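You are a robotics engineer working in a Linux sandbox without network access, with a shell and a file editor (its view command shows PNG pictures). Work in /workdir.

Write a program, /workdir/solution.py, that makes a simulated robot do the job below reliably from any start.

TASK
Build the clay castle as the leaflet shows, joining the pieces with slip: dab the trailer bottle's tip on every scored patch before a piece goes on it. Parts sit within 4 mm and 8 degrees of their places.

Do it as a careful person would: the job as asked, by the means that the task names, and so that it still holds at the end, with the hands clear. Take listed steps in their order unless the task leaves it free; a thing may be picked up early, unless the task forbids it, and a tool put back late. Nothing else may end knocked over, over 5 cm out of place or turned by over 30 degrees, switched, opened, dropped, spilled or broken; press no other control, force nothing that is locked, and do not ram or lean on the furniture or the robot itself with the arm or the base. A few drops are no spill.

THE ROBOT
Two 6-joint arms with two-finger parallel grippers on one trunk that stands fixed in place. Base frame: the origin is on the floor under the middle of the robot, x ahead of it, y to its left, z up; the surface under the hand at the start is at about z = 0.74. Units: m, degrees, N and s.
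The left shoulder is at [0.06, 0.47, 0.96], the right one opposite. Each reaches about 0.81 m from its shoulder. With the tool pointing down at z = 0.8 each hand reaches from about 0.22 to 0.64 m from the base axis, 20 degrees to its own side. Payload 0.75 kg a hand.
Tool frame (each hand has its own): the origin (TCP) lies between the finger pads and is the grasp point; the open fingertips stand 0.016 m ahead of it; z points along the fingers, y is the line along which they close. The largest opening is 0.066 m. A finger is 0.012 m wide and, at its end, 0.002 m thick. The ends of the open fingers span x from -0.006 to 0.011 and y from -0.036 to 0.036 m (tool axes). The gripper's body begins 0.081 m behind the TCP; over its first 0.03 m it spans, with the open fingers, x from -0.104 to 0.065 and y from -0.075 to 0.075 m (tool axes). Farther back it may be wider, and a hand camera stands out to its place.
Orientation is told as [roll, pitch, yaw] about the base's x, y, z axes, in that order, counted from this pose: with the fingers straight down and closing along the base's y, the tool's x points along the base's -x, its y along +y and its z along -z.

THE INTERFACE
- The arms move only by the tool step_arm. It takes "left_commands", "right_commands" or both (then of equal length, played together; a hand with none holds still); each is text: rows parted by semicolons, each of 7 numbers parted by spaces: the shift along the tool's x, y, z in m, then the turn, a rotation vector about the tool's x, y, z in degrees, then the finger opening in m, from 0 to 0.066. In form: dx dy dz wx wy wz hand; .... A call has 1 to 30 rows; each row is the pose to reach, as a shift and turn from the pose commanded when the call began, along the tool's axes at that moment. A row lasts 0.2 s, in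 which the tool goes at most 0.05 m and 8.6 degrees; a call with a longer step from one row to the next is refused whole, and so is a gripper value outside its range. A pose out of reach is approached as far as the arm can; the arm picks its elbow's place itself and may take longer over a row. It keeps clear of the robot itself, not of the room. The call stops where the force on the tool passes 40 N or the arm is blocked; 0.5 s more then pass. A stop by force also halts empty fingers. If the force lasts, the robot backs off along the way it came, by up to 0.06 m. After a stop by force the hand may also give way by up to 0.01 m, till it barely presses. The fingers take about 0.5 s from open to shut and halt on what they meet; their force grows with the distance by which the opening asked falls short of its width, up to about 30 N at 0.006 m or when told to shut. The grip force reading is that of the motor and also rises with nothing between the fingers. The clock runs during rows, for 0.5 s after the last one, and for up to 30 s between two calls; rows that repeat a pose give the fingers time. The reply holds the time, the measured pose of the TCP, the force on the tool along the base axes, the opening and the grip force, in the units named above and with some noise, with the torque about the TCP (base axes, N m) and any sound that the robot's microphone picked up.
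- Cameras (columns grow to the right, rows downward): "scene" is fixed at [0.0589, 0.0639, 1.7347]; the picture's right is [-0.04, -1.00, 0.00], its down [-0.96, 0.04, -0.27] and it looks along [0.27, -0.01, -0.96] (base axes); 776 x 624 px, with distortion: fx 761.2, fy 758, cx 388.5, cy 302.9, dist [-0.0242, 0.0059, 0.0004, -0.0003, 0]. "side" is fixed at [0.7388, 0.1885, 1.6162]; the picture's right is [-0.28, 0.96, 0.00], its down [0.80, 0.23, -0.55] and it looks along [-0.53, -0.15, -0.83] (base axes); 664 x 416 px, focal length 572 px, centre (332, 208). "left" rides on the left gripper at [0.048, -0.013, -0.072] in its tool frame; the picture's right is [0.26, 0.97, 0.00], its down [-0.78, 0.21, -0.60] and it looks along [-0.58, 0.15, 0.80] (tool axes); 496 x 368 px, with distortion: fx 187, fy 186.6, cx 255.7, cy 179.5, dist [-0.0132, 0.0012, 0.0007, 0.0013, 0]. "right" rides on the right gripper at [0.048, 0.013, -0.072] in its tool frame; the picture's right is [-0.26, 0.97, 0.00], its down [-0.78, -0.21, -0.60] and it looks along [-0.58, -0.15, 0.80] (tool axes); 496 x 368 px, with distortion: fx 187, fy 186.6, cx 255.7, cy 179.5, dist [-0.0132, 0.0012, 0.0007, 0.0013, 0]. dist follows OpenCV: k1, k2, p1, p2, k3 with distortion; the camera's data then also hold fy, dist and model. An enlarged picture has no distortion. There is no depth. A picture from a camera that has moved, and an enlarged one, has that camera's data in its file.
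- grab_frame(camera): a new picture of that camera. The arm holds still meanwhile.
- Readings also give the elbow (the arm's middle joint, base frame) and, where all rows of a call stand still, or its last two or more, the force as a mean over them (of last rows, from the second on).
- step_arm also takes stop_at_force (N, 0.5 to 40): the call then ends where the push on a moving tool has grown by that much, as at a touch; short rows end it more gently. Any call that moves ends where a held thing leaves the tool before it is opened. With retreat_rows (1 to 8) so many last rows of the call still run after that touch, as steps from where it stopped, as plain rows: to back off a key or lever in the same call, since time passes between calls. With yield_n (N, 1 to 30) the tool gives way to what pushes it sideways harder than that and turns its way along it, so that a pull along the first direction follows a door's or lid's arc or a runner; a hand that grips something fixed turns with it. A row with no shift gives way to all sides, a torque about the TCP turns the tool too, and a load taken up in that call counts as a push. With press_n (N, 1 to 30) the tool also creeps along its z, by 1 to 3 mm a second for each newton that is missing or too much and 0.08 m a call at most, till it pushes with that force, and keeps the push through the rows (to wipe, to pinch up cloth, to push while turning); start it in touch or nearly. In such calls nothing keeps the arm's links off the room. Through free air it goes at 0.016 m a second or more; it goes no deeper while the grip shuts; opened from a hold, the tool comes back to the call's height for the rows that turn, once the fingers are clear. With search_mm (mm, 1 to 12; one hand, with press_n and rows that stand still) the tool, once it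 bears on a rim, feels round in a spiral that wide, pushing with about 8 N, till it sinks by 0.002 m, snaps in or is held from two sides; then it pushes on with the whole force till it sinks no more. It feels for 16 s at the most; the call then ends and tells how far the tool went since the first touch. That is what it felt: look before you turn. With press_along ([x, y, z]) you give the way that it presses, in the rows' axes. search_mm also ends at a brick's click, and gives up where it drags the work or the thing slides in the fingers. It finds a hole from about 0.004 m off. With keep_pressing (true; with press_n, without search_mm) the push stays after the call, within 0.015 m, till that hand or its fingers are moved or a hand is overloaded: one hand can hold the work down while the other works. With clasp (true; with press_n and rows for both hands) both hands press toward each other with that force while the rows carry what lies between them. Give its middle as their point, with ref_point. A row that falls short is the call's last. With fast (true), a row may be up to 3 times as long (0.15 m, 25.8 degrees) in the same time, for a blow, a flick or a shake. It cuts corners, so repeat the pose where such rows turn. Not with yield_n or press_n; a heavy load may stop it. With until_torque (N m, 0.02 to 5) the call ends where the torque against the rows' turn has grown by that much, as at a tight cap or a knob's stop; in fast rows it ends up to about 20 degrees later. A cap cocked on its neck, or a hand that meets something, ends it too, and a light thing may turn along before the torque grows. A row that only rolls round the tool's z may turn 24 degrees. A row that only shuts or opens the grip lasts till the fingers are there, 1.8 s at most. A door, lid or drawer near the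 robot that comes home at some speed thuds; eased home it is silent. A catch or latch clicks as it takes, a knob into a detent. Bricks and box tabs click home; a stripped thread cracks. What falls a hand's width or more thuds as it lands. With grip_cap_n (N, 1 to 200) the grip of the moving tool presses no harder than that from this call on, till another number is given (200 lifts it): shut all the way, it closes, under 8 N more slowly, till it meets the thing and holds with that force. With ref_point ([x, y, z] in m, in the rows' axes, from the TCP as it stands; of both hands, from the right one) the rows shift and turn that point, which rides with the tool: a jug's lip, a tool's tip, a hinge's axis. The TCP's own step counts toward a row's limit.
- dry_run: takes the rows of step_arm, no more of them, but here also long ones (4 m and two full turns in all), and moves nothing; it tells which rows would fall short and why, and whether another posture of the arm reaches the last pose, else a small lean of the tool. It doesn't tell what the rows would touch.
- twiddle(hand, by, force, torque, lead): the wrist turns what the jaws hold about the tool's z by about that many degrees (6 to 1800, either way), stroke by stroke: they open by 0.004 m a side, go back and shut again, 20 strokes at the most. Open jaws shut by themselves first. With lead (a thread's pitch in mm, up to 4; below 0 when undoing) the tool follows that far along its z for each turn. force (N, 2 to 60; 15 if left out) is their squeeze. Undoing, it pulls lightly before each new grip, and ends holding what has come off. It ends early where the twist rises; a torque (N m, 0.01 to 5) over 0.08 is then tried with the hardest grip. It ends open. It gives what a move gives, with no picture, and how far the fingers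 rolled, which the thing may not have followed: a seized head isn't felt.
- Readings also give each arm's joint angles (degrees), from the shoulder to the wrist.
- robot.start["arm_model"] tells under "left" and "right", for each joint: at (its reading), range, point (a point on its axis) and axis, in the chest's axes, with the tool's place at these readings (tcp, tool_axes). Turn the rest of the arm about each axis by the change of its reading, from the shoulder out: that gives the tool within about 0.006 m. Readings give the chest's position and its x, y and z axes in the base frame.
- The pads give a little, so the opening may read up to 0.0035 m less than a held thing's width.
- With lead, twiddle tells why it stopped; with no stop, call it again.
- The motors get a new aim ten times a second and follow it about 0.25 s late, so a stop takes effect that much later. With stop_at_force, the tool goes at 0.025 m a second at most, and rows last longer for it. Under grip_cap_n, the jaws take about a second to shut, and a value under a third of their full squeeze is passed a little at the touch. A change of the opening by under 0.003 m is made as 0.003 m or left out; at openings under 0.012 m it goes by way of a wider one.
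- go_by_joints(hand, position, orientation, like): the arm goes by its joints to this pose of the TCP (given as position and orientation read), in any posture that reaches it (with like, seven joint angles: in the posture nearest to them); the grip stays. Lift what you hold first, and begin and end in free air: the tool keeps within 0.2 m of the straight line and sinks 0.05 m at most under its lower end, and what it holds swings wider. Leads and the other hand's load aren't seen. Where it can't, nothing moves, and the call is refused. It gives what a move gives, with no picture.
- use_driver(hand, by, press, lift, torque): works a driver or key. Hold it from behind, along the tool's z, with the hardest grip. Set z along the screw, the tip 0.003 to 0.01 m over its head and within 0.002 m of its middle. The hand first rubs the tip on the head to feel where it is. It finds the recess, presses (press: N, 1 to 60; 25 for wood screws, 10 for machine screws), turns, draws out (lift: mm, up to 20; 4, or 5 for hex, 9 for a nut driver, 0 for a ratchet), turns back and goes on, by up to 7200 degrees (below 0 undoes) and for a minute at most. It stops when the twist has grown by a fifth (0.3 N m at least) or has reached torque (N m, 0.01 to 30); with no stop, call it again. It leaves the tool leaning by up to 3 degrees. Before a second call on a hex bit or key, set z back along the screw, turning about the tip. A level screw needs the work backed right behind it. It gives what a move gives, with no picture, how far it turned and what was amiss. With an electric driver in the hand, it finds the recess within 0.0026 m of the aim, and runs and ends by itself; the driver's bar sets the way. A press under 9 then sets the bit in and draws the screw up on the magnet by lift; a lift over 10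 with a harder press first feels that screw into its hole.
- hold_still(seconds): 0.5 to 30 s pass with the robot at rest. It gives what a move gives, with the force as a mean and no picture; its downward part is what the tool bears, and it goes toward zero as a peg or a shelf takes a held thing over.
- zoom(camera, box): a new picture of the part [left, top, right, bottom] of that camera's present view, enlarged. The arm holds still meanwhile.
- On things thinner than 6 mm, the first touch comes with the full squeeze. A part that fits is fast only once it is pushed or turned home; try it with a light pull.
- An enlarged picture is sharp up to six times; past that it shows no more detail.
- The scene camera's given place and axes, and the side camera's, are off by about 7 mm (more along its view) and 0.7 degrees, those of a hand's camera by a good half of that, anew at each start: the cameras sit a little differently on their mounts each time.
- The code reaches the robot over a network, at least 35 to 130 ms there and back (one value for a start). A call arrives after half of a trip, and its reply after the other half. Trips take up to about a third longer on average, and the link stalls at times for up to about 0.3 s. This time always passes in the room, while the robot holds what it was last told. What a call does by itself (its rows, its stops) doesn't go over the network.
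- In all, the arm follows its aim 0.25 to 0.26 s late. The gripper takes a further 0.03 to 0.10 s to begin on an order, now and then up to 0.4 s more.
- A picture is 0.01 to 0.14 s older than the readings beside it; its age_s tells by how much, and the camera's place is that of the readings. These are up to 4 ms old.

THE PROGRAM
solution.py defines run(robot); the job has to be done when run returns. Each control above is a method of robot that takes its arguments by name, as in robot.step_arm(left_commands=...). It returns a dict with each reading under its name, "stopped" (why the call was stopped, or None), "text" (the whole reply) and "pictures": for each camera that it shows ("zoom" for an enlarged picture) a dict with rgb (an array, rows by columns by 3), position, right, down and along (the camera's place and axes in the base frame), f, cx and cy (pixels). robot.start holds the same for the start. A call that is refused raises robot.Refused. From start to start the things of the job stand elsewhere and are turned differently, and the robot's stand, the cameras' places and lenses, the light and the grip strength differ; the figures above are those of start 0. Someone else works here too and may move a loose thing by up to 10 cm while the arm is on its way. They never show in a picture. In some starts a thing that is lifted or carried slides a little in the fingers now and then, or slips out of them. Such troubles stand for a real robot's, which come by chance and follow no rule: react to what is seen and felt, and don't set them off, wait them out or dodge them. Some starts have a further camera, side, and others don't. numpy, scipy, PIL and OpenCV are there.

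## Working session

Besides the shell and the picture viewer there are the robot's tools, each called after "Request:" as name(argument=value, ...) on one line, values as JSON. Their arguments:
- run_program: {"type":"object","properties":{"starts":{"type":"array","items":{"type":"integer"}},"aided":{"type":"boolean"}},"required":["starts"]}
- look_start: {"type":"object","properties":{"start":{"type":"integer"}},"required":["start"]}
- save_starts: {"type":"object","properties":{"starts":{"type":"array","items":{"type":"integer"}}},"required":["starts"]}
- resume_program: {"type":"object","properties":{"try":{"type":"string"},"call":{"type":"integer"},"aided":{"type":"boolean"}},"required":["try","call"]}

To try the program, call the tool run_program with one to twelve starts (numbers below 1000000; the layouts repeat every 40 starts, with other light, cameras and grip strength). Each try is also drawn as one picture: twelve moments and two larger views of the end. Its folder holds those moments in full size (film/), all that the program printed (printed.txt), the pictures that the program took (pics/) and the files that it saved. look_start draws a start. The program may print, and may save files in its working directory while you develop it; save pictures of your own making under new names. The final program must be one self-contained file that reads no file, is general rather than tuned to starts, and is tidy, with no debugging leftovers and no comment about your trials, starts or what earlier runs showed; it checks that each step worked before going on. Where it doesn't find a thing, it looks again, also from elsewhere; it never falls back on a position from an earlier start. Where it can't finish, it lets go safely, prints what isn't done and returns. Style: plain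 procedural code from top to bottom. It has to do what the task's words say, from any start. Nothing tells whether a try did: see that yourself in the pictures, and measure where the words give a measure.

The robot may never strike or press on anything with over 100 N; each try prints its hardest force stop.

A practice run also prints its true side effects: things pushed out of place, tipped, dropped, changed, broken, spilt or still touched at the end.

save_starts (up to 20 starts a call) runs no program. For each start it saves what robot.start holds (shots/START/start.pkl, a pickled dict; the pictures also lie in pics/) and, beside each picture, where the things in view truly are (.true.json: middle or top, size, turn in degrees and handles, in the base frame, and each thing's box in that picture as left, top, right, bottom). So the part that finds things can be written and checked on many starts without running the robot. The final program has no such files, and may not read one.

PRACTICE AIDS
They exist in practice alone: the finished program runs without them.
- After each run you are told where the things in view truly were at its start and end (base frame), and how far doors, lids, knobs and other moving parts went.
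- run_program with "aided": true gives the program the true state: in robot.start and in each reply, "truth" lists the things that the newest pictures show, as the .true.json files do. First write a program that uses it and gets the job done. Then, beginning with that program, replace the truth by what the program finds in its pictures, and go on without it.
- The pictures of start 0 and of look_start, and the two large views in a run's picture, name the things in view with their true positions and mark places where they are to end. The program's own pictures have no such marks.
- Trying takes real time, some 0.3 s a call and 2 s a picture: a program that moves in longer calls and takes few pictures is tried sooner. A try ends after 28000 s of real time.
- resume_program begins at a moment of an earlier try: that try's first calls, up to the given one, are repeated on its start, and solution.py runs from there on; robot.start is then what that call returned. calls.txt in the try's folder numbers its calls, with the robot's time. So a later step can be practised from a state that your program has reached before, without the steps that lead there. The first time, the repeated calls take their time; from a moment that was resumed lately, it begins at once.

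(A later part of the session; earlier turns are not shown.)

```bash
cd /workdir; cat dev/pa*.py
```

```text
# ---------------------------------------------------------------- picking up and setting down

def clearing_height(piece, tool):
    """How far the fingers must rise from this grasp to be well over the piece."""
    return corners_of(piece)[:, 2].max() - apply(tool, [0, 0, 16 * MM])[2] + 20 * MM


def closed_grip(piece, tool):
    """How a piece sits once the fingers have closed on it from this pose: centred, and flat against the pads."""
    seen = inverse(piece.T) @ tool
    closing, pads = seen[:3, 1], apply(seen, PADS)
    square = closing * (np.abs(closing) == np.abs(closing).max() if piece.shape.turns else np.array([1, 1, 0]))
    square /= np.linalg.norm(square)
    slide = square * (square @ (piece.shape.middle - pads))
    return inverse(twisted(seen, np.r_[slide, rot_vector(rot_between(closing, square))], pads))


def close_on(arm, piece, width):
    set_fingers(arm, 0)
    if not -5 * MM < arm.opening - width < 3 * MM:
        set_fingers(arm, max(width, arm.opening) + 14 * MM)
        WORLD.doubted = [piece]
        raise Trouble(f"the fingers did not close on the {piece.kind}")
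    arm.held, arm.width = piece, width
    arm.grip = arm.first_grip = closed_grip(piece, tool_at(arm))


def pick(piece, carry):
    """Look at the piece from just above, come down around it, close and lift."""
    arm, grasp = carry.arm, carry.grasp
    use_arm(arm)
    arm.asked = roomy_opening(piece.T @ grasp, carry.span, without(present(), piece) + [WORLD.leaflet, PLATFORM])
    way = way_out(piece.T @ grasp)
    above = min(clearing_height(piece, piece.T @ grasp), 0.06) * way
    variant = piece.variants[:1]
    for _ in range(3):
        approach(arm, shifted(piece.T @ grasp, above))
        look(arm, [piece], corners_of(piece))
        if variant and variant[0] is not piece.variants[0]:
            raise Trouble(f"the {piece.kind} lies another way up than it seemed")
        distance, angle = miss_of(tool_at(arm), shifted(piece.T @ grasp, above))
        if distance < 4 * MM and angle < 5 * DEG:
            break
    for attempt in range(3):
        settle(arm, joints_for(arm, piece.T @ grasp), way=way)
        miss = tool_at(arm)[:3, 3] - (piece.T @ grasp)[:3, 3]
        if miss @ way > 7 * MM or attempt == 2 and np.linalg.norm(miss) > 4 * MM:
            raise Trouble(f"the fingers did not get around the {piece.kind}")
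        if np.linalg.norm(miss - (miss @ way) * way) < 1.3 * MM and abs(miss @ way) < 1.6 * MM:
            break
    close_on(arm, piece, carry.width)
    back_off(arm, (0.085 if piece is WORLD.bottle else 0.03) * way)


def touch_down(arm, tool, before=()):
    """Lower the tool to this pose and on, till what it holds bears lightly. Gives the height where it touched."""
    for depth in np.array([2.5, 5.5, 8.5]) * MM:
        short = settle(arm, joints_for(arm, shifted(tool, -depth * UP)), before, touch=True)
        if short > 1.3 * MM:
            return short - depth
        before = ()
    raise Trouble(f"the {arm.held.kind} met nothing where it should")


def release(arm, place):
    """Open the fingers and leave the piece level on its place."""
    piece, tool = arm.held, tool_at(arm)
    T = tool @ arm.grip
    piece.T = pose(rot_between(T[:3, :3] @ place[2, :3], UP) @ T[:3, :3], [*T[:2, 3], place[2, 3]])
    piece.flat, piece.sure, piece.rivals = piece is not WORLD.bottle, True, []
    arm.held = None
    set_fingers(arm, roomy_opening(tool, arm.width, without(present(), piece) + [WORLD.leaflet]))


def rise_from(arm, piece):
    tool = tool_at(arm)
    back_off(arm, min(clearing_height(piece, tool), 0.06) * way_out(tool))


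def hover_over(arm, anchor, places, rise, aside, extras=0.0):
    """Carry the held thing over the best of these places (in the anchor's frame) and look. Gives that place."""
    focus = [] if anchor is WORLD.board else [anchor]
    for _ in range(3):
        place = places[best_place(arm, anchor.T @ places, rise, extras)]
        above = rise * UP + anchor.T[:3, :3] @ aside
        approach(arm, shifted(anchor.T @ place @ inverse(arm.grip), above))
        look_at_place(arm, focus, anchor.T @ place)
        distance, angle = miss_of(tool_at(arm) @ arm.grip, shifted(anchor.T @ place, above))
        if distance < 3.5 * MM and angle < 5 * DEG:
            break
    return place


def look_at_place(arm, focus, place):
    kind = arm.held.kind
    return look(arm, focus, corners_of(body(kind, tool_at(arm) @ arm.grip), body(kind, place)), 0.55)


def put_down(arm, anchor, places, rise=0.025, extras=0.0):
    """Set the held thing down on the board or in the stand."""
    piece, place = arm.held, hover_over(arm, anchor, places, rise, np.zeros(3), extras)
    tool = anchor.T @ place @ inverse(arm.grip)
    if touch_down(arm, tool, [(joints_for(arm, shifted(tool, 0.5 * rise * UP)), 3)]) > 9 * MM:
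        raise Trouble(f"the {arm.held.kind} met something on its way down")
    release(arm, anchor.T @ place)
    rise_from(arm, piece)


def put_away(arm):
    """Free the hand: the bottle goes into its stand, a piece onto the board."""
    piece = arm.held
    if piece is WORLD.bottle:
        likes = likes_of(piece.shape)
        return put_down(arm, WORLD.stand, IN_STAND @ likes, 0.082, 6 * (1 - likes[:, 0, 0]) ** 0.5)
    places, extras = free_places(piece, present(), True)
    likes = likes_of(piece.shape)
    places = (inverse(WORLD.board.T) @ places[:, None] @ likes).reshape(-1, 4, 4)
    put_down(arm, WORLD.board, places, extras=3 * np.repeat(extras, len(likes)))


def move_on_board(piece, carry):
    pick(piece, carry)
    put_down(carry.arm, WORLD.board, inverse(WORLD.board.T) @ carry.place @ likes_of(piece.shape))
    look(carry.arm, [piece], corners_of(piece))


def clear_away(points, works_without):
    """Move the loose piece away that keeps the hand from these points; works_without(pieces) tells which it is."""
    def distance(place):
        return np.linalg.norm((points - place)[:, :2], axis=1).min()

    loose = sorted((t for t in present() if t.loose and among(t, WORLD.pieces)), key=lambda t: distance(middle_of(t)))
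    for count, blocker in enumerate(loose[:6], 1):
        if works_without(loose[:count]):
            inspect(blocker)
            near = without(present(), blocker)
            places, costs = free_places(blocker, near, False)
            costs += [12 * max(1 - distance(T[:3, 3]) / 0.17, 0) for T in places]
            carry = route(blocker, places, costs, 0.04, near) if len(places) else None
            if carry:
                move_on_board(blocker, carry)
            return carry is not None
    return False


def bring_near(piece, goal, rise, ghosts=()):
    """Set a piece down anew, as often as needed, till one carry takes it to the goal. Gives that carry.

    ghosts stand in for pieces that will be in the castle by then."""
    def route_without(pieces):
        return route(piece, [goal], [0], rise, without(present(), piece, *pieces) + list(ghosts))

    for _ in range(7):
        inspect(piece)
        carry = route_without([])
        if carry is None:
            if not clear_away(np.array([middle_of(piece), goal[:3, 3]]), route_without):
                break
        elif carry.last:
            return carry
        else:
            move_on_board(piece, carry)
    raise Trouble(f"no grasp takes the {piece.kind} to its place")


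def join(arm, step):
    """Set the held piece on its place in the castle, look, and set it anew if it stands off."""
    piece, floor = arm.held, WORLD.floor
    place = hover_over(arm, floor, step.place @ likes_of(piece.shape), step.rise, step.aside)

    def tool_for(shift):
        return shifted(floor.T @ place @ inverse(arm.grip), shift)

    beside = joints_for(arm, tool_for(20 * MM * UP + floor.T[:3, :3] @ step.aside))
    settle(arm, joints_for(arm, tool_for(6 * MM * UP)), [(beside, 1 + int(step.rise / 0.012))])
    look_at_place(arm, [floor], floor.T @ place)
    if not stays_wet(step, -10):
        raise Trouble(f"the slip for the {piece.kind} has dried")
    lead = np.zeros(3)
    for allowed in np.array([1.5, 1.6, 1.8, 2.0, 2.4, 3.0]) * MM:
        if arm.held is None:
            close_on(arm, piece, arm.width)
        aim = tool_for(lead)
        touch_down(arm, aim)
        lead -= 0.6 * (tool_at(arm)[:3, 3] - aim[:3, 3] + lead) * [1, 1, 0]
        if is_near(piece, tool_at(arm) @ arm.grip, floor.T @ place, allowed):
            release(arm, floor.T @ place)
            look(arm, [piece, floor], corners_of(piece), 0.55)
            if is_near(piece, piece.T, floor.T @ place, allowed + 0.2 * MM):
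                break
    else:
        if arm.held is None:
            close_on(arm, piece, arm.width)
        raise Trouble(f"the {piece.kind} does not settle on its place")
    piece.loose, step.piece, step.joined = False, piece, WORLD.time
    WORLD.castle.append(piece)
    rise_from(arm, piece)


def is_near(piece, T, goal, allowed):
    twist = twist_between(goal, T)
    return (np.linalg.norm(twist[:2]) < allowed and abs(twist[2]) < 4 * MM and np.linalg.norm(twist[3:5]) < 5 * DEG
            and abs(twist[5]) * (piece.shape.turns > 0) < allowed * 1.8 * DEG / MM)


# ---------------------------------------------------------------- slip

SLIP_LIFE, SETTING_TIME, CARRY_TIME = 210.0, 35.0, 30.0


def dab_spots(patch):
    x, y, z, half_x, half_y = patch
    if half_x == half_y:
        offsets = [(7 * MM * np.cos(a), 7 * MM * np.sin(a)) for a in np.array([90, 210, 330]) * DEG]
    else:
        reach = 0.75 * max(half_x, half_y)
        offsets = np.outer(np.linspace(-reach, reach, 3 if reach < 0.02 else 5), [half_x > half_y, half_x < half_y])
    return np.array([(x + dx, y + dy, z) for dx, dy in offsets])


def tip_in_view(arm, grip):
    arm.lens.T = arm.mount
    pixel = project(arm.lens, grip[:3, 3])
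    return ((pixel > 8) & (pixel < arm.lens.size - 8)).all()


def dab_turn(arm, grip, spots, things):
    """How to hold the bottle at these spots: in reach, clear of the castle, its tip in view. Gives the cost too."""
    leans = [np.eye(3)] + [rot_about(np.array([np.cos(a), np.sin(a), 0]) * tilt * DEG)
                           for tilt in (8, 16, 24, 32, 42) for a in np.arange(12) * np.pi / 6]
    turns = np.array([lean @ rot_z(yaw * DEG) for lean in leans for yaw in range(0, 360, 15)])
    bottles = np.tile(np.eye(4), (len(turns), len(spots), 1, 1))
    bottles[..., :3, :3], bottles[..., :3, 3] = turns[:, None], spots
    tools = bottles @ inverse(grip)
    cost = hand_costs(arm, tools, 0.02).max(1) + (np.arccos(turns[:, 2, 2].clip(-1, 1)) / (28 * DEG)) ** 2
    cost += 0.2 * np.nan_to_num(np.abs(joints_for(arm, tools[:, 0]) - arm.q).max(1))

    def hindrance(i):
        near = 9 * MM
        for tool, T in zip(tools[i], bottles[i]):
            near = min(gap([body("bottle but its tip", T)], things, near),
                       gap(hand_solids(tool, 0.04), things, near + 3 * MM) - 3 * MM)
            if near < 3 * MM:
                return np.inf
        unseen = hidden(apply(tools[i, 0], arm.mount[:3, 3]), spots + 3 * MM * UP, things, 1 * MM)
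        return 4 * (1 - near / (9 * MM)) + 1.5 * unseen.mean()

    best, total = cheapest(cost, hindrance)
    return turns[best], total


def bottle_carry(arm, patches, left_out=()):
    """The grasp of the bottle in its stand that serves these patches best; None if none serves the first."""
    bottle, grasps = WORLD.bottle, grasps_of("bottle")
    things = without(present(), bottle, *left_out) + [WORLD.leaflet, PLATFORM]
    slants = np.arctan2(-grasps.T[:, 2, 0], -grasps.T[:, 2, 2]) / DEG
    likings = grasps.cost + np.abs(slants - 20) / 30 + [1.5 - 1.5 * tip_in_view(arm, inverse(T)) for T in grasps.T]
    best = Record(cost=np.inf)
    for g in sorted(np.flatnonzero((slants > 15) & (slants < 55)), key=lambda g: likings[g]):
        tools = bottle.T @ likes_of(bottle.shape) @ grasps.T[g]
        like, cost = cheapest(hand_costs(arm, tools, 0.085), lambda i: crowding(tools[i], 0.04, things, 0.085))
        cost = cost / 2 + likings[g]
        for k, spots in enumerate(patches):
            if cost < best.cost:
                trouble = dab_turn(arm, inverse(grasps.T[g]), spots, things)[1]
                cost += max(trouble - 1.5, 0) if trouble < np.inf or k == 0 else 30
        if cost < best.cost:
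            best = Record(arm=arm, grasp=inverse(bottle.T) @ tools[like], width=grasps.width[g], span=grasps.width[g],
                          cost=cost)
    return best if best.cost < np.inf else None


def dab_patch(arm, support, spots):
    """Touch these spots of a piece with the bottle's tip. Tells whether the grip allowed it."""
    R, cost = dab_turn(arm, arm.grip, apply(support.T, spots), present() + [WORLD.leaflet, PLATFORM])
    if cost == np.inf:
        return False

    def tool_for(spot, height):
        return pose(R, apply(support.T, spot) + height * UP) @ inverse(arm.grip)

    def look_at_tip():
        bottle = apply(tool_at(arm) @ arm.grip, [(0, 0, 0), (0, 0, 0.09)])
        return look(arm, [WORLD.floor] if in_view else [], np.vstack([apply(support.T, spots), bottle]))

    in_view = tip_in_view(arm, arm.grip)
    if not in_view:
        go_view(arm, apply(support.T, spots[0]), 0.26, UP)
        look(arm, [WORLD.floor], corners_of(*WORLD.castle))
    for height in (25 * MM, 8 * MM):
        approach(arm, tool_for(spots[0], height))
        look_at_tip()
    touched, before = 0.0, ()
    for spot in spots:
        touched += 0.7 * touch_down(arm, tool_for(spot, touched), before)
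        if touched > 6 * MM:
            raise Trouble("the bottle met something on its way down")
        before = [(joints_for(arm, shifted(tool_at(arm), 9 * MM * UP)), 2)]
    back_off(arm, 25 * MM * UP)
    look_at_tip()
    return True


def dab(patches):
    """Take the bottle, dab these patches, and put it back; with a new grasp where one does not serve for all."""
    bottle, arm = WORLD.bottle, WORLD.arms[1]
    if not bottle_is_home():
        carry = bring_near(bottle, WORLD.stand.T @ IN_STAND, 0.082)
        pick(bottle, carry)
        put_away(carry.arm)
    for _ in range(len(patches) + 2):
        spots = [apply(patch.under.piece.T, patch.spots) for patch in patches]
        carry = bottle_carry(arm, spots)
        if carry is None:
            if not clear_away(np.array([spots[0][0], middle_of(bottle)]), lambda out: bottle_carry(arm, spots[:1], out)):
                break
            continue
        pick(bottle, carry)
        while patches:
            wait_till(patches[0].under.joined + SETTING_TIME - 10)
            began = WORLD.time
            if not dab_patch(arm, patches[0].under.piece, patches[0].spots):
                break
            patches.pop(0).dabbed = began + 8
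        put_away(arm)
        if not patches:
            return
    raise Trouble("the bottle cannot be brought to a patch")


def wait_till(time):
    while WORLD.time < time:
        take_readings(WORLD.robot.hold_still(seconds=float(np.clip(time - WORLD.time, 0.5, 30))))


# ---------------------------------------------------------------- the job

def leaflet_steps():
    """The steps in the leaflet's order, in rounds that are dabbed together."""
    def step(kind, place, patches, rise=25, aside=(0, 0), yaw=0):
        patches = [Record(under=under, spots=dab_spots(SHAPES[under.kind].scored[i]), dabbed=-np.inf)
                   for under, i in patches]
        return Record(kind=kind, place=pose(rot_z(yaw * DEG), np.array(place) * MM), patches=patches, rise=rise * MM,
                      aside=np.r_[aside, 0] * MM, piece=None, joined=None)

    floor = Record(kind="floor", piece=WORLD.floor, joined=-np.inf)
    back = step("window wall", (0, 22.7, 10), [(floor, 0)])
    sides = [step("short wall", (37 * x, 0, 10), [(floor, i)], 68, (0, -4), 90) for x, i in ((-1, 1), (1, 2))]
    front = step("gate wall", (0, -22.7, 10), [(floor, 3), (floor, 4)], 68, (0, -4))
    roof = step("roof", (0, 0, 65), [(back, 0), (front, 0)])
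    turret = step("turret", (0, 0, 74), [(roof, 0)])
    spire = step("spire", (0, 0, 102), [(turret, 0)])
    towers = [step("tower", (68.3 * x, 0, 10), [(floor, i)], 75, (4 * x, 0)) for x, i in ((-1, 5), (1, 6))]
    cones = [step("cone", (68.3 * x, 0, 80), [(tower, 0)], 25, (2 * x, 0)) for x, tower in zip((-1, 1), towers)]
    return [[back, *sides, front], [roof], [turret], [spire, *towers], cones]


def stays_wet(step, seconds):
    return all(WORLD.time + seconds - patch.dabbed < SLIP_LIFE for patch in step.patches)


def build_round(steps):
    """Lay the round's pieces ready, dab their patches, and join as many as the slip stays wet for."""
    for piece in WORLD.pieces:
        if piece.loose and not piece.lost:
            inspect(piece)
    chosen, ghosts = [], []
    for step in steps:
        goal = WORLD.floor.T @ step.place
        free = [t for t in without(WORLD.pieces, *chosen) if t.kind == step.kind and t.loose and not t.lost]
        if not free:
            raise Trouble(f"a {step.kind} is not found")
        chosen.append(min(free, key=lambda t: np.linalg.norm(t.T[:3, 3] - goal[:3, 3])))
        bring_near(chosen[-1], goal, step.rise, ghosts)
        ghosts.append(body(step.kind, goal))
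    if not stays_wet(steps[0], CARRY_TIME):
        dab([patch for k, step in enumerate(steps) if not stays_wet(step, (k + 3) * CARRY_TIME)
             for patch in step.patches])
    for step, piece in zip(steps, chosen):
        if not stays_wet(step, CARRY_TIME):
            return
        carry = bring_near(piece, WORLD.floor.T @ step.place, step.rise)
        pick(piece, carry)
        join(carry.arm, step)


def recover():
    """After a trouble: get the hands out of the work, see where everything is, and free the hands."""
    for arm in WORLD.arms:
        if not arm.parked:
            if arm.held is None and arm.asked == 0:
                arm.asked = 20 * MM
            back_off(arm, (0.085 if arm.held is WORLD.bottle else 0.05) * UP)
    find_things()
    for arm in WORLD.arms:
        if arm.held is not None:
            put_away(arm)
    for thing in (WORLD.floor, WORLD.stand, WORLD.bottle):
        if thing.lost:
            raise Trouble(f"the {thing.kind} is not found")


def begin(robot):
    WORLD.robot, WORLD.board, WORLD.leaflet = robot, None, None
    WORLD.arms = [new_arm(name, robot.start) for name in ("left", "right")]
    take_readings(robot.start)
    WORLD.things = [body(kind, np.eye(4)) for kind in ("floor", "stand", "bottle", *LONG_WALLS, "roof", "turret",
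                                                       "spire", *2 * ["short wall", "tower", "cone"])]
    for thing in WORLD.things:
        thing.lost = True
    WORLD.floor, WORLD.stand, WORLD.bottle, *WORLD.pieces = WORLD.things
    WORLD.castle, WORLD.fixtures, WORLD.doubted = [WORLD.floor], [TABLE, PLATFORM], []
    WORLD.rounds, WORLD.shaken = leaflet_steps(), True


def work(robot):
    troubles = 0
    while troubles < 20:
        try:
            if WORLD.shaken:
                recover()
                WORLD.shaken = False
            for arm in WORLD.arms:
                if arm.looks < 3:
                    use_arm(arm)
            steps = next((steps for steps in WORLD.rounds if steps[-1].joined is None), None)
            if steps is None:
                break
            build_round([step for step in steps if step.joined is None])
        except (Trouble, robot.Refused) as trouble:
            print(f"{WORLD.time:.0f} s: {trouble}")
            troubles, WORLD.shaken = troubles + 1, True
    for arm in WORLD.arms:
        park(arm)
    wait_till(max(step.joined or 0 for steps in WORLD.rounds for step in steps) + SETTING_TIME)
    for step in itertools.chain(*WORLD.rounds):
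        if step.joined is None:
            print(f"Not done: a {step.kind} is not on the castle.")


def run(robot):
    begin(robot)
    work(robot)
```

```bash
cd /workdir; cat dev/z_debug.py dev/rp.py dev/mock.py dev/dettest.py dev/plans.py dev/ov.py
```

```text
# ================================================================ DEV ONLY
import pickle, time, io, traceback, builtins
LOG = open('log.txt', 'w')
np.set_printoptions(precision=1, suppress=True, linewidth=200)
D = Record(n=0, truth={}, depth=0, pics=0, fits=[], calls=0)
DN = {'castle floor': 'floor', 'gate wall': 'gate wall', 'window wall': 'window wall', 'short wall': 'short wall',
      'round tower': 'tower', 'cone roof': 'cone', 'battlement roof': 'roof', 'square turret': 'turret',
      'pyramid spire': 'spire', 'slip trailer bottle': 'bottle', 'trailer stand': 'stand', 'clay pieces board': 'board'}


def say(*a):
    print(f"[{WORLD.time:5.0f} c{D.calls} p{D.pics}]", *a, flush=True, file=LOG)


def print(*a, **k):
    builtins.print(*a, **k)
    if "file" not in k:
        builtins.print("!!!!", *a, file=LOG)


class DRobot:
    def __init__(s, r):
        s.r, s.start, s.Refused = r, r.start, r.Refused

    def __getattr__(s, name):
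        def call(**k):
            reply = getattr(s.r, name)(**k)
            D.calls += 1
            D.pics += len(reply.get("pictures") or {})
            if reply.get("truth"):
                D.truth = reply["truth"]
            D.reply = reply
            return reply
        return call


class DPickler(pickle.Pickler):
    def persistent_id(s, o):
        if isinstance(o, DRobot):
            return ("robot", 0)
        if isinstance(o, Record):
            for k, v in SHAPES.items():
                if o is v:
                    return ("shape", k)
            if o is PLATFORM or o is TABLE:
                return ("fixed", o.kind)
        if isinstance(o, np.ndarray) and o.dtype == np.uint8 and o.ndim == 3:
            return ("rgb", 0)


def dumps(*extra):
    f = io.BytesIO()
    DPickler(f).dump((vars(WORLD), extra))
    return f.getvalue()


def overlay(view, things, name):
    im = view.rgb[..., ::-1].copy()
    for t in things + view.riders:
        col = (0, 255, 0) if among(t, view.riders) else (255, 0, 0) if getattr(t, "match", 1) > 0.5 else (0, 0, 255)
        for u in edge_points(view, t, 5, things, without(view.riders, t))[1]:
            cv2.circle(im, tuple(int(n) for n in np.round(u * 4)), 3, col, -1, cv2.LINE_AA, 2)
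    cv2.imwrite(name, im, [cv2.IMWRITE_JPEG_QUALITY, 80])


def tw(A, B):
    t = twist_between(A, B)
    return f"{t[:3] / MM}{t[3:] / DEG}".replace("  ", " ")


def truth_vs(thing, ref):
    """error of my relative position thing-ref against the truth (mm)"""
    def centre(t):
        c = corners_of(t) if t.kind != "floor" else apply(t.T, t.shape.middle[None])
        return (c.min(0) + c.max(0)) / 2
    got = []
    for t in (thing, ref):
        c = [np.array(x["centre"]) for x in D.truth if DN.get(x["name"]) == t.kind]
        if not c:
            return ""
        got.append(min(c, key=lambda p: np.linalg.norm(p - centre(t))) - centre(t))
    return f"true-mine {(got[0] - got[1]) / MM}"


_best_fit, _hand_view, _look = best_fit, hand_view, look


def best_fit(*a, **k):
    r = _best_fit(*a, **k)
    D.fits.append(r[0])
    return r


def hand_view(*a, **k):
    D.view = _hand_view(*a, **k)
    return D.view


def look(arm, focus, points, least=0.5, rivals=()):
    D.n += 1
    D.fits, t0 = [], time.process_time()
    state = dumps(arm, focus, points, least, rivals)
    tool, grip, before = tool_at(arm), arm.grip, [t.T for t in focus]
    D.view = None
    try:
        return _look(arm, focus, points, least, rivals)
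    finally:
        if D.view is not None:
            s = f"L{D.n} {arm.name[0]} q{'/'.join('%.2f' % q for q in D.fits)} {time.process_time() - t0:.1f}s tool{tw(tool, tool_at(arm))}"
            for t, T in zip(focus, before):
                s += f" {t.kind}({getattr(t, 'seen', 0)},{getattr(t, 'match', 0):.2f}){tw(T, t.T)}"
            if len(focus) == 2:
                s += " " + truth_vs(*focus)
            if arm.held is not None:
                arm.held.T = tool_at(arm) @ arm.grip
                s += f" held({getattr(arm.held, 'seen', 0)}){tw(grip, arm.grip)} {truth_vs(arm.held, WORLD.floor)}"
            say(s)
            p = D.reply["pictures"]["zoom"]
            pickle.dump((state, {k: v for k, v in p.items() if k != "rgb"}, cv2.imencode(".png", p["rgb"])[1], D.truth),
                        open(f"L{D.n:03d}.pkl", "wb"))
            overlay(D.view, getattr(D.view, "things", []), f"L{D.n:03d}.jpg")


def traced(name, describe, result=lambda r: ""):
    inner = globals()[name]

    def outer(*a, **k):
        if describe:
            say(name, describe(*a, **k))
        t0 = time.process_time()
        r = inner(*a, **k)
        if result(r) or time.process_time() - t0 > 3 and not describe:
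            say(" ", name, "->", result(r), f"{time.process_time() - t0:.1f}s")
        return r
    globals()[name] = outer


def tilt_deg(tool):
    return round(float(np.arccos(np.clip(-tool[2, 2], -1, 1)) / DEG))


traced("pick", lambda p, c: f"{p.kind} {c.arm.name} tilt {tilt_deg(p.T @ c.grasp)} at {p.T[:3, 3] / MM} cost {c.cost:.1f}")
traced("join", lambda a, s: s.kind)
traced("put_down", lambda a, anchor, *r, **k: f"{a.held.kind} on {anchor.kind}")
traced("dab_patch", lambda a, s, spots: f"{s.kind} {spots[0] / MM} grip {tilt_deg(a.grip @ pose(TOOL_DOWN) @ pose(TOOL_DOWN))} in view {tip_in_view(a, a.grip)}")
traced("touch_down", None, lambda r: f"{r / MM:.1f}")
traced("find_fingers", None, lambda r: str(r))
traced("route", None)
traced("bottle_carry", None)
traced("clear_away", lambda *a: "")
traced("recover", lambda: "")
_settle, _set_fingers, _locate, _build_round, _release = settle, set_fingers, locate, build_round, release


def settle(arm, goal, before=(), way=UP, touch=False):
    r = _settle(arm, goal, before, way, touch)
    say(f"    settle{' touch' * touch} miss", tw(tool_at(arm, goal), tool_at(arm)), "F", D.reply[arm.name + "_ft_force"])
    return r


def set_fingers(arm, opening):
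    _set_fingers(arm, opening)
    say(f"    fingers {opening / MM:.1f} -> {arm.opening / MM:.1f}")


def locate(plan, check):
    D.n += 1
    t0 = time.process_time()
    pickle.dump((dumps(check), (plan.T, plan.f, *plan.centre), cv2.imencode(".jpg", plan.rgb, [cv2.IMWRITE_JPEG_QUALITY, 97])[1]),
                open(f"P{D.n:03d}.pkl", "wb"))
    _locate(plan, check)
    say(f"P{D.n} {time.process_time() - t0:.1f}s lost {[t.kind for t in WORLD.things if t.lost]} tipped",
        [(t.kind, round(float(tilt_of(t.T) / DEG))) for t in present() if not t.flat or tilt_of(t.T) > 0.1], "unknown",
        [t.kind for t in WORLD.pieces if not t.known])
    overlay(plan, present() + [WORLD.board, WORLD.leaflet], f"P{D.n:03d}.jpg")


def build_round(steps):
    say("ROUND", [s.kind for s in steps])
    open(f"W{D.calls:04d}.pkl", "wb").write(dumps())
    _build_round(steps)


def run(robot):
    robot = DRobot(robot)
    begin(robot)
    try:
        work(robot)
    except Stop:
        pass
    except Exception:
        traceback.print_exc(file=LOG)
        print(traceback.format_exc()[-300:])
    say("END")


class Stop(Exception):
    pass


_recover = recover


def recover():
    D.depth += 1
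    if D.depth > MAX_RECOVER:
        raise Stop
    _recover()


MAX_RECOVER = 5
exec(open('/workdir/dev/dbg.py').read())
import io
class Rob:
    class Refused(Exception): pass
class U(pickle.Unpickler):
    def persistent_load(s,p):
        return {'robot':lambda:Rob(),'shape':lambda:SHAPES[p[1]],'fixed':lambda:{'platform':PLATFORM,'table':TABLE}[p[1]],'rgb':lambda:None}[p[0]]()
def restore(state):
    w,extra=U(io.BytesIO(state)).load();vars(WORLD).clear();vars(WORLD).update(w);return extra
def rundir(run): return glob.glob('/workdir/runs/%s*'%run)[0] if not os.path.isdir('/workdir/runs/'+run) else '/workdir/runs/'+run
def load_look(run,n):
    state,meta,png,truth=pickle.load(open('%s/L%03d.pkl'%(rundir(run),n),'rb'))
    args=restore(state);pic=dict(meta,rgb=cv2.imdecode(png,1))
    WORLD.robot.zoom=lambda **k:{'pictures':{'zoom':pic}}
    return args,truth
def load_plan(run,n):
    state,cam,jpg=pickle.load(open('%s/P%03d.pkl'%(rundir(run),n),'rb'))
    args=restore(state);return make_view(cv2.imdecode(jpg,1),*cam),args[0]
def tw(A,B):
    t=twist_between(A,B);return '%s%s'%((t[:3]/MM).round(1),(t[3:]/DEG).round(1))
def cached_plan(s):
    jpg,cam,B,L,lay=pickle.load(open('/workdir/plans/%d.pkl'%s,'rb'))
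    return make_view(cv2.imdecode(jpg,1),*cam),body('board',B),body('leaflet',L),lay
exec(open('/workdir/dev/dbg.py').read())
import traceback
TA=json.load(open('/workdir/truth_all.json'))
MOUNT={'right':pose(Rotation.from_matrix([[-.2563,-.7753,-.5772],[.9666,-.2058,-.1528],[0,-.5971,.8022]]).as_matrix(),(.0483,.0129,-.0723))}
M=Record()
class Rob:
    class Refused(Exception): pass
    def hold_still(s,seconds): WORLD.time+=seconds;M.waited+=seconds;return None
def take_readings(r):
    if r is not None:
        WORLD.time=0
        for arm in WORLD.arms: arm.q=joints_of(arm,read_pose(r,arm));arm.opening=.066
def drive(arm,legs):
    if not min(joint_room(g) for g,_ in legs)>-5*DEG: raise Trouble('cannot reach '+str([(g/DEG).round() for g,_ in legs]))
    last=arm.q
    for goal,rows in legs:
        tw=twist_between(links(arm,last)[2],links(arm,goal)[2])
        rows=max(rows,int(max(np.linalg.norm(tw[:3])/0.04,np.linalg.norm(tw[3:])/(7.5*DEG),np.abs(goal-last).max()/(7.5*DEG)))+1)
        WORLD.time+=.2*rows
        if WORLD.leaflet is not None:
          for q in steps_between(arm,last,goal):
            for t in present()+[WORLD.leaflet]:
                g=gap(with_load(arm,tool_at(arm,q)),[t],.001)
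                if g<-0.0032 and not(arm.held is WORLD.bottle and t is WORLD.stand): M.hits.add('%s/%s'%(t.kind,arm.held.kind if arm.held else '-'))
        last=goal
    WORLD.time+=.6;arm.q=last;arm.parked=False
def set_fingers(arm,o):
    arm.asked=float(np.clip(o,0,WIDEST));arm.opening=o if o else M.width;WORLD.time+=1.2
def find_fingers(arm): return True
def look(arm,focus,points,least=.5,rivals=()):
    WORLD.time+=.8;arm.looks+=1;M.looks+=1
    for t in focus: t.known=True
def touch_down(arm,tool,before=()):
    settle(arm,joints_for(arm,tool),before,touch=True);return 0
_pick=pick
def pick(piece,c):
    M.width=c.width;M.log.append('%s:%s%s %.0f'%(c.arm.name[0],piece.kind[:3],'~'*int(c.span>c.width),tilt_of(piece.T@c.grasp@pose(TOOL_DOWN))/DEG));_pick(piece,c)
_release=release
def release(arm,place):
    M.log[-1]+='>%.0f'%(tilt_of(tool_at(arm)@pose(TOOL_DOWN))/DEG)
    if arm.held is WORLD.bottle: M.log[-1]='B%.0f/%.0f'%(np.arccos(-arm.grip[2,2])/DEG,np.linalg.norm(arm.grip[:3,3])*1000)
    _release(arm,place)
_join=join
def join(arm,step):
    M.age=max(M.age,WORLD.time+12-min(p.dabbed for p in step.patches));_join(arm,step);M.log[-1]+='*'
_route=route
def route(*a):
    t=time.time();r=_route(*a);M.route=max(M.route,time.time()-t);M.cost=max(M.cost,r.cost if r else 0);WORLD.time+=time.time()-t;return r
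_bc=bottle_carry
def bottle_carry(*a):
    t=time.time();r=_bc(*a);M.route=max(M.route,time.time()-t);WORLD.time+=time.time()-t;return r
def find_things():
    for arm in WORLD.arms: park(arm)
    if WORLD.leaflet is not None: return
    TB=truth_bodies(TA[str(M.s)],True)
    if not any(t.kind=='stand' for t in TB): raise KeyError('no stand')
    st=[t for t in TB if t.kind=='stand'][0]
    WORLD.board=([t for t in TB if t.kind=='board']+[body('board',pose(rot_z(-90*DEG),(st.c[0]-.03,st.c[1]+.285,TABLE_Z)))])[0];WORLD.leaflet=body('leaflet',WORLD.board.T@pose(None,(0.025,0.1535,0)));WORLD.fixtures+=[WORLD.board,WORLD.leaflet]
    det=[body(k,T) for k,T,fl in pickle.load(open('/tmp/det%d.pkl'%M.s,'rb'))[2]] if os.path.exists('/tmp/det%d.pkl'%M.s) else []
    for t in WORLD.things:
        c=[b for b in TB if b.kind==t.kind]
        if not c: print(M.s,'no',t.kind);continue
        b=c[0];TB=without(TB,b);T=b.T
        if b.tilt>=3:
            d=[x for x in det if x.kind==t.kind]
            R=min(d,key=lambda x:np.linalg.norm(middle_of(x)-b.c)).T[:3,:3] if d else T[:3,:3]@rot_x(b.tilt*DEG)
            if abs(np.arccos(R[2,2])/DEG-b.tilt)>abs(180-np.arccos(R[2,2])/DEG-b.tilt): R=R@rot_x(np.pi)
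            if t.kind=='turret' and abs(np.arccos(R[2,2])/DEG-b.tilt)>20: R=R@rot_x(np.pi/2)
            T=pose(R,b.c-R@t.shape.middle);T[2,3]+=max(0,TABLE_Z-((T[2,:3]@t.shape.corners.T).min()+T[2,3]))
        t.T=T;t.lost=False;t.flat=b.tilt<3;t.sure=t.flat;t.rivals=[];t.known=True
def mock(s):
    M.s=s;M.log=[];M.hits=set();M.age=M.route=M.cost=M.looks=M.waited=0;t0=time.time()
    r=Rob();r.start=pickle.load(open('/workdir/shots/%d/start.pkl'%s,'rb'))
    try: run(r)
    except Exception: traceback.print_exc()
    print('== %d: %.0fs looks %d age %.0f cpu %.0f route %.1fs cost %.1f hits %s\n   %s'%(s,WORLD.time,M.looks,M.age,time.time()-t0,M.route,M.cost,M.hits,' '.join(M.log) if len(sys.argv)>1 else len(M.log)),flush=True)
if __name__=='__main__':
    from multiprocessing import Pool
    Pool(2).map(mock,[int(a) for a in sys.argv[1:]] or range(40),1)
exec(open('/workdir/dev/rp.py').read())
TA=json.load(open('/workdir/truth_all.json'))
def test(s):
    plan,b,l,lay=cached_plan(s);WORLD.board,WORLD.leaflet,WORLD.refuted,WORLD.arms=b,l,[],[]
    WORLD.things=[body(k,np.eye(4)) for k in ("floor","stand","bottle",*LONG_WALLS,"roof","turret","spire",*2*["short wall","tower","cone"])]
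    for t in WORLD.things: t.lost=True
    WORLD.floor,WORLD.stand,WORLD.bottle,*WORLD.pieces=WORLD.things
    t0=time.time();sc={}
    global accept
    def accept(sv,t): sc[id(t)]=(t.kind,round(float(t.score),2));_acc(sv,t)
    locate(plan,True)
    TB=truth_bodies(TA[str(lay)],True);fl=[t for t in TB if t.kind=='floor'][0]
    off=middle_of(WORLD.floor)-fl.c;off[2]=0;bad=[]
    for t in WORLD.things:
        c=[x for x in TB if outline_kind(x)==outline_kind(t)]
        if not c: continue
        C=corners_of(t);m=(C.min(0)+C.max(0))/2-off;x=min(c,key=lambda x:np.linalg.norm(x.c-m));e=np.linalg.norm(x.c-m)
        if t.lost or e>.009 or (x.tilt>3 and t.flat and t.kind!='turret'): bad.append((t.kind,'LOST' if t.lost else round(e*1000),x.tilt,round(tilt_of(t.T)/DEG)))
    print(s,'%.0fs'%(time.time()-t0),bad,'low',sorted(sc.values(),key=lambda v:v[1])[:2],flush=True)
_acc=accept
if __name__=='__main__':
    from multiprocessing import Pool
    Pool(2).map(test,[int(a) for a in sys.argv[1:]] or sorted(int(f[:-4]) for f in os.listdir('/workdir/plans')),1)
exec(open('/workdir/dev/rp.py').read())
# cache all first plans: /tmp/plans/NAME.pkl = (png, cam, boardT, leafletT, layout)
os.makedirs('/workdir/plans',exist_ok=True)
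for d in sorted(glob.glob('/workdir/runs/*/P001.pkl')):
    run=d.split('/')[-2];s=int(run.split('start')[1]);out='/workdir/plans/%d.pkl'%s
    if os.path.exists(out): continue
    state,cam,jpg=pickle.load(open(d,'rb'));restore(state)
    pickle.dump((jpg,cam,WORLD.board.T,WORLD.leaflet.T,s%40),open(out,'wb'))
for s in (4,9,19,35,0,2,6,8,11,12,16,20,22,24,27,28):
    out='/workdir/plans/%d.pkl'%s
    if os.path.exists(out): continue
    plan,board,_=mosaic_of(s)
    for share in (1,.5): fit(plan,[board],[freedom(None,share*spread([2,2,10],[.6,.6,.5]),middle_of(board))],[PLATFORM],step=5)
    lf=body('leaflet',board.T@pose(None,(0.025,0.1535,0)))
    fit(cropped(plan,middle_of(lf),.35,1.5*MM),[lf],[freedom([lf],spread([6,15,0],[0,0,1.5]),lf.T[:3,3].copy())])
    pickle.dump((cv2.imencode('.png',plan.rgb)[1],(plan.T,plan.f,*plan.centre),board.T,lf.T,s),open(out,'wb'))
import sys,cv2,numpy as np,glob
sys.path.insert(0,'/workdir')
from mont import mont
# ov.py cols scale run:n run:n ...
ims=[]
for a in sys.argv[3:]:
    run,n=a.split(':');r,s=run.split('_');f=glob.glob('/workdir/runs/%03d_start%s/[LP]%03d.jpg'%(int(r),s,int(n)))[0]
    im=(255*(cv2.imread(f)/255.)**.7).astype(np.uint8);cv2.putText(im,a,(5,20),0,.6,(0,255,255),2);ims.append(im)
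mont(ims,'/tmp/a.png',int(sys.argv[1]),float(sys.argv[2]))
```

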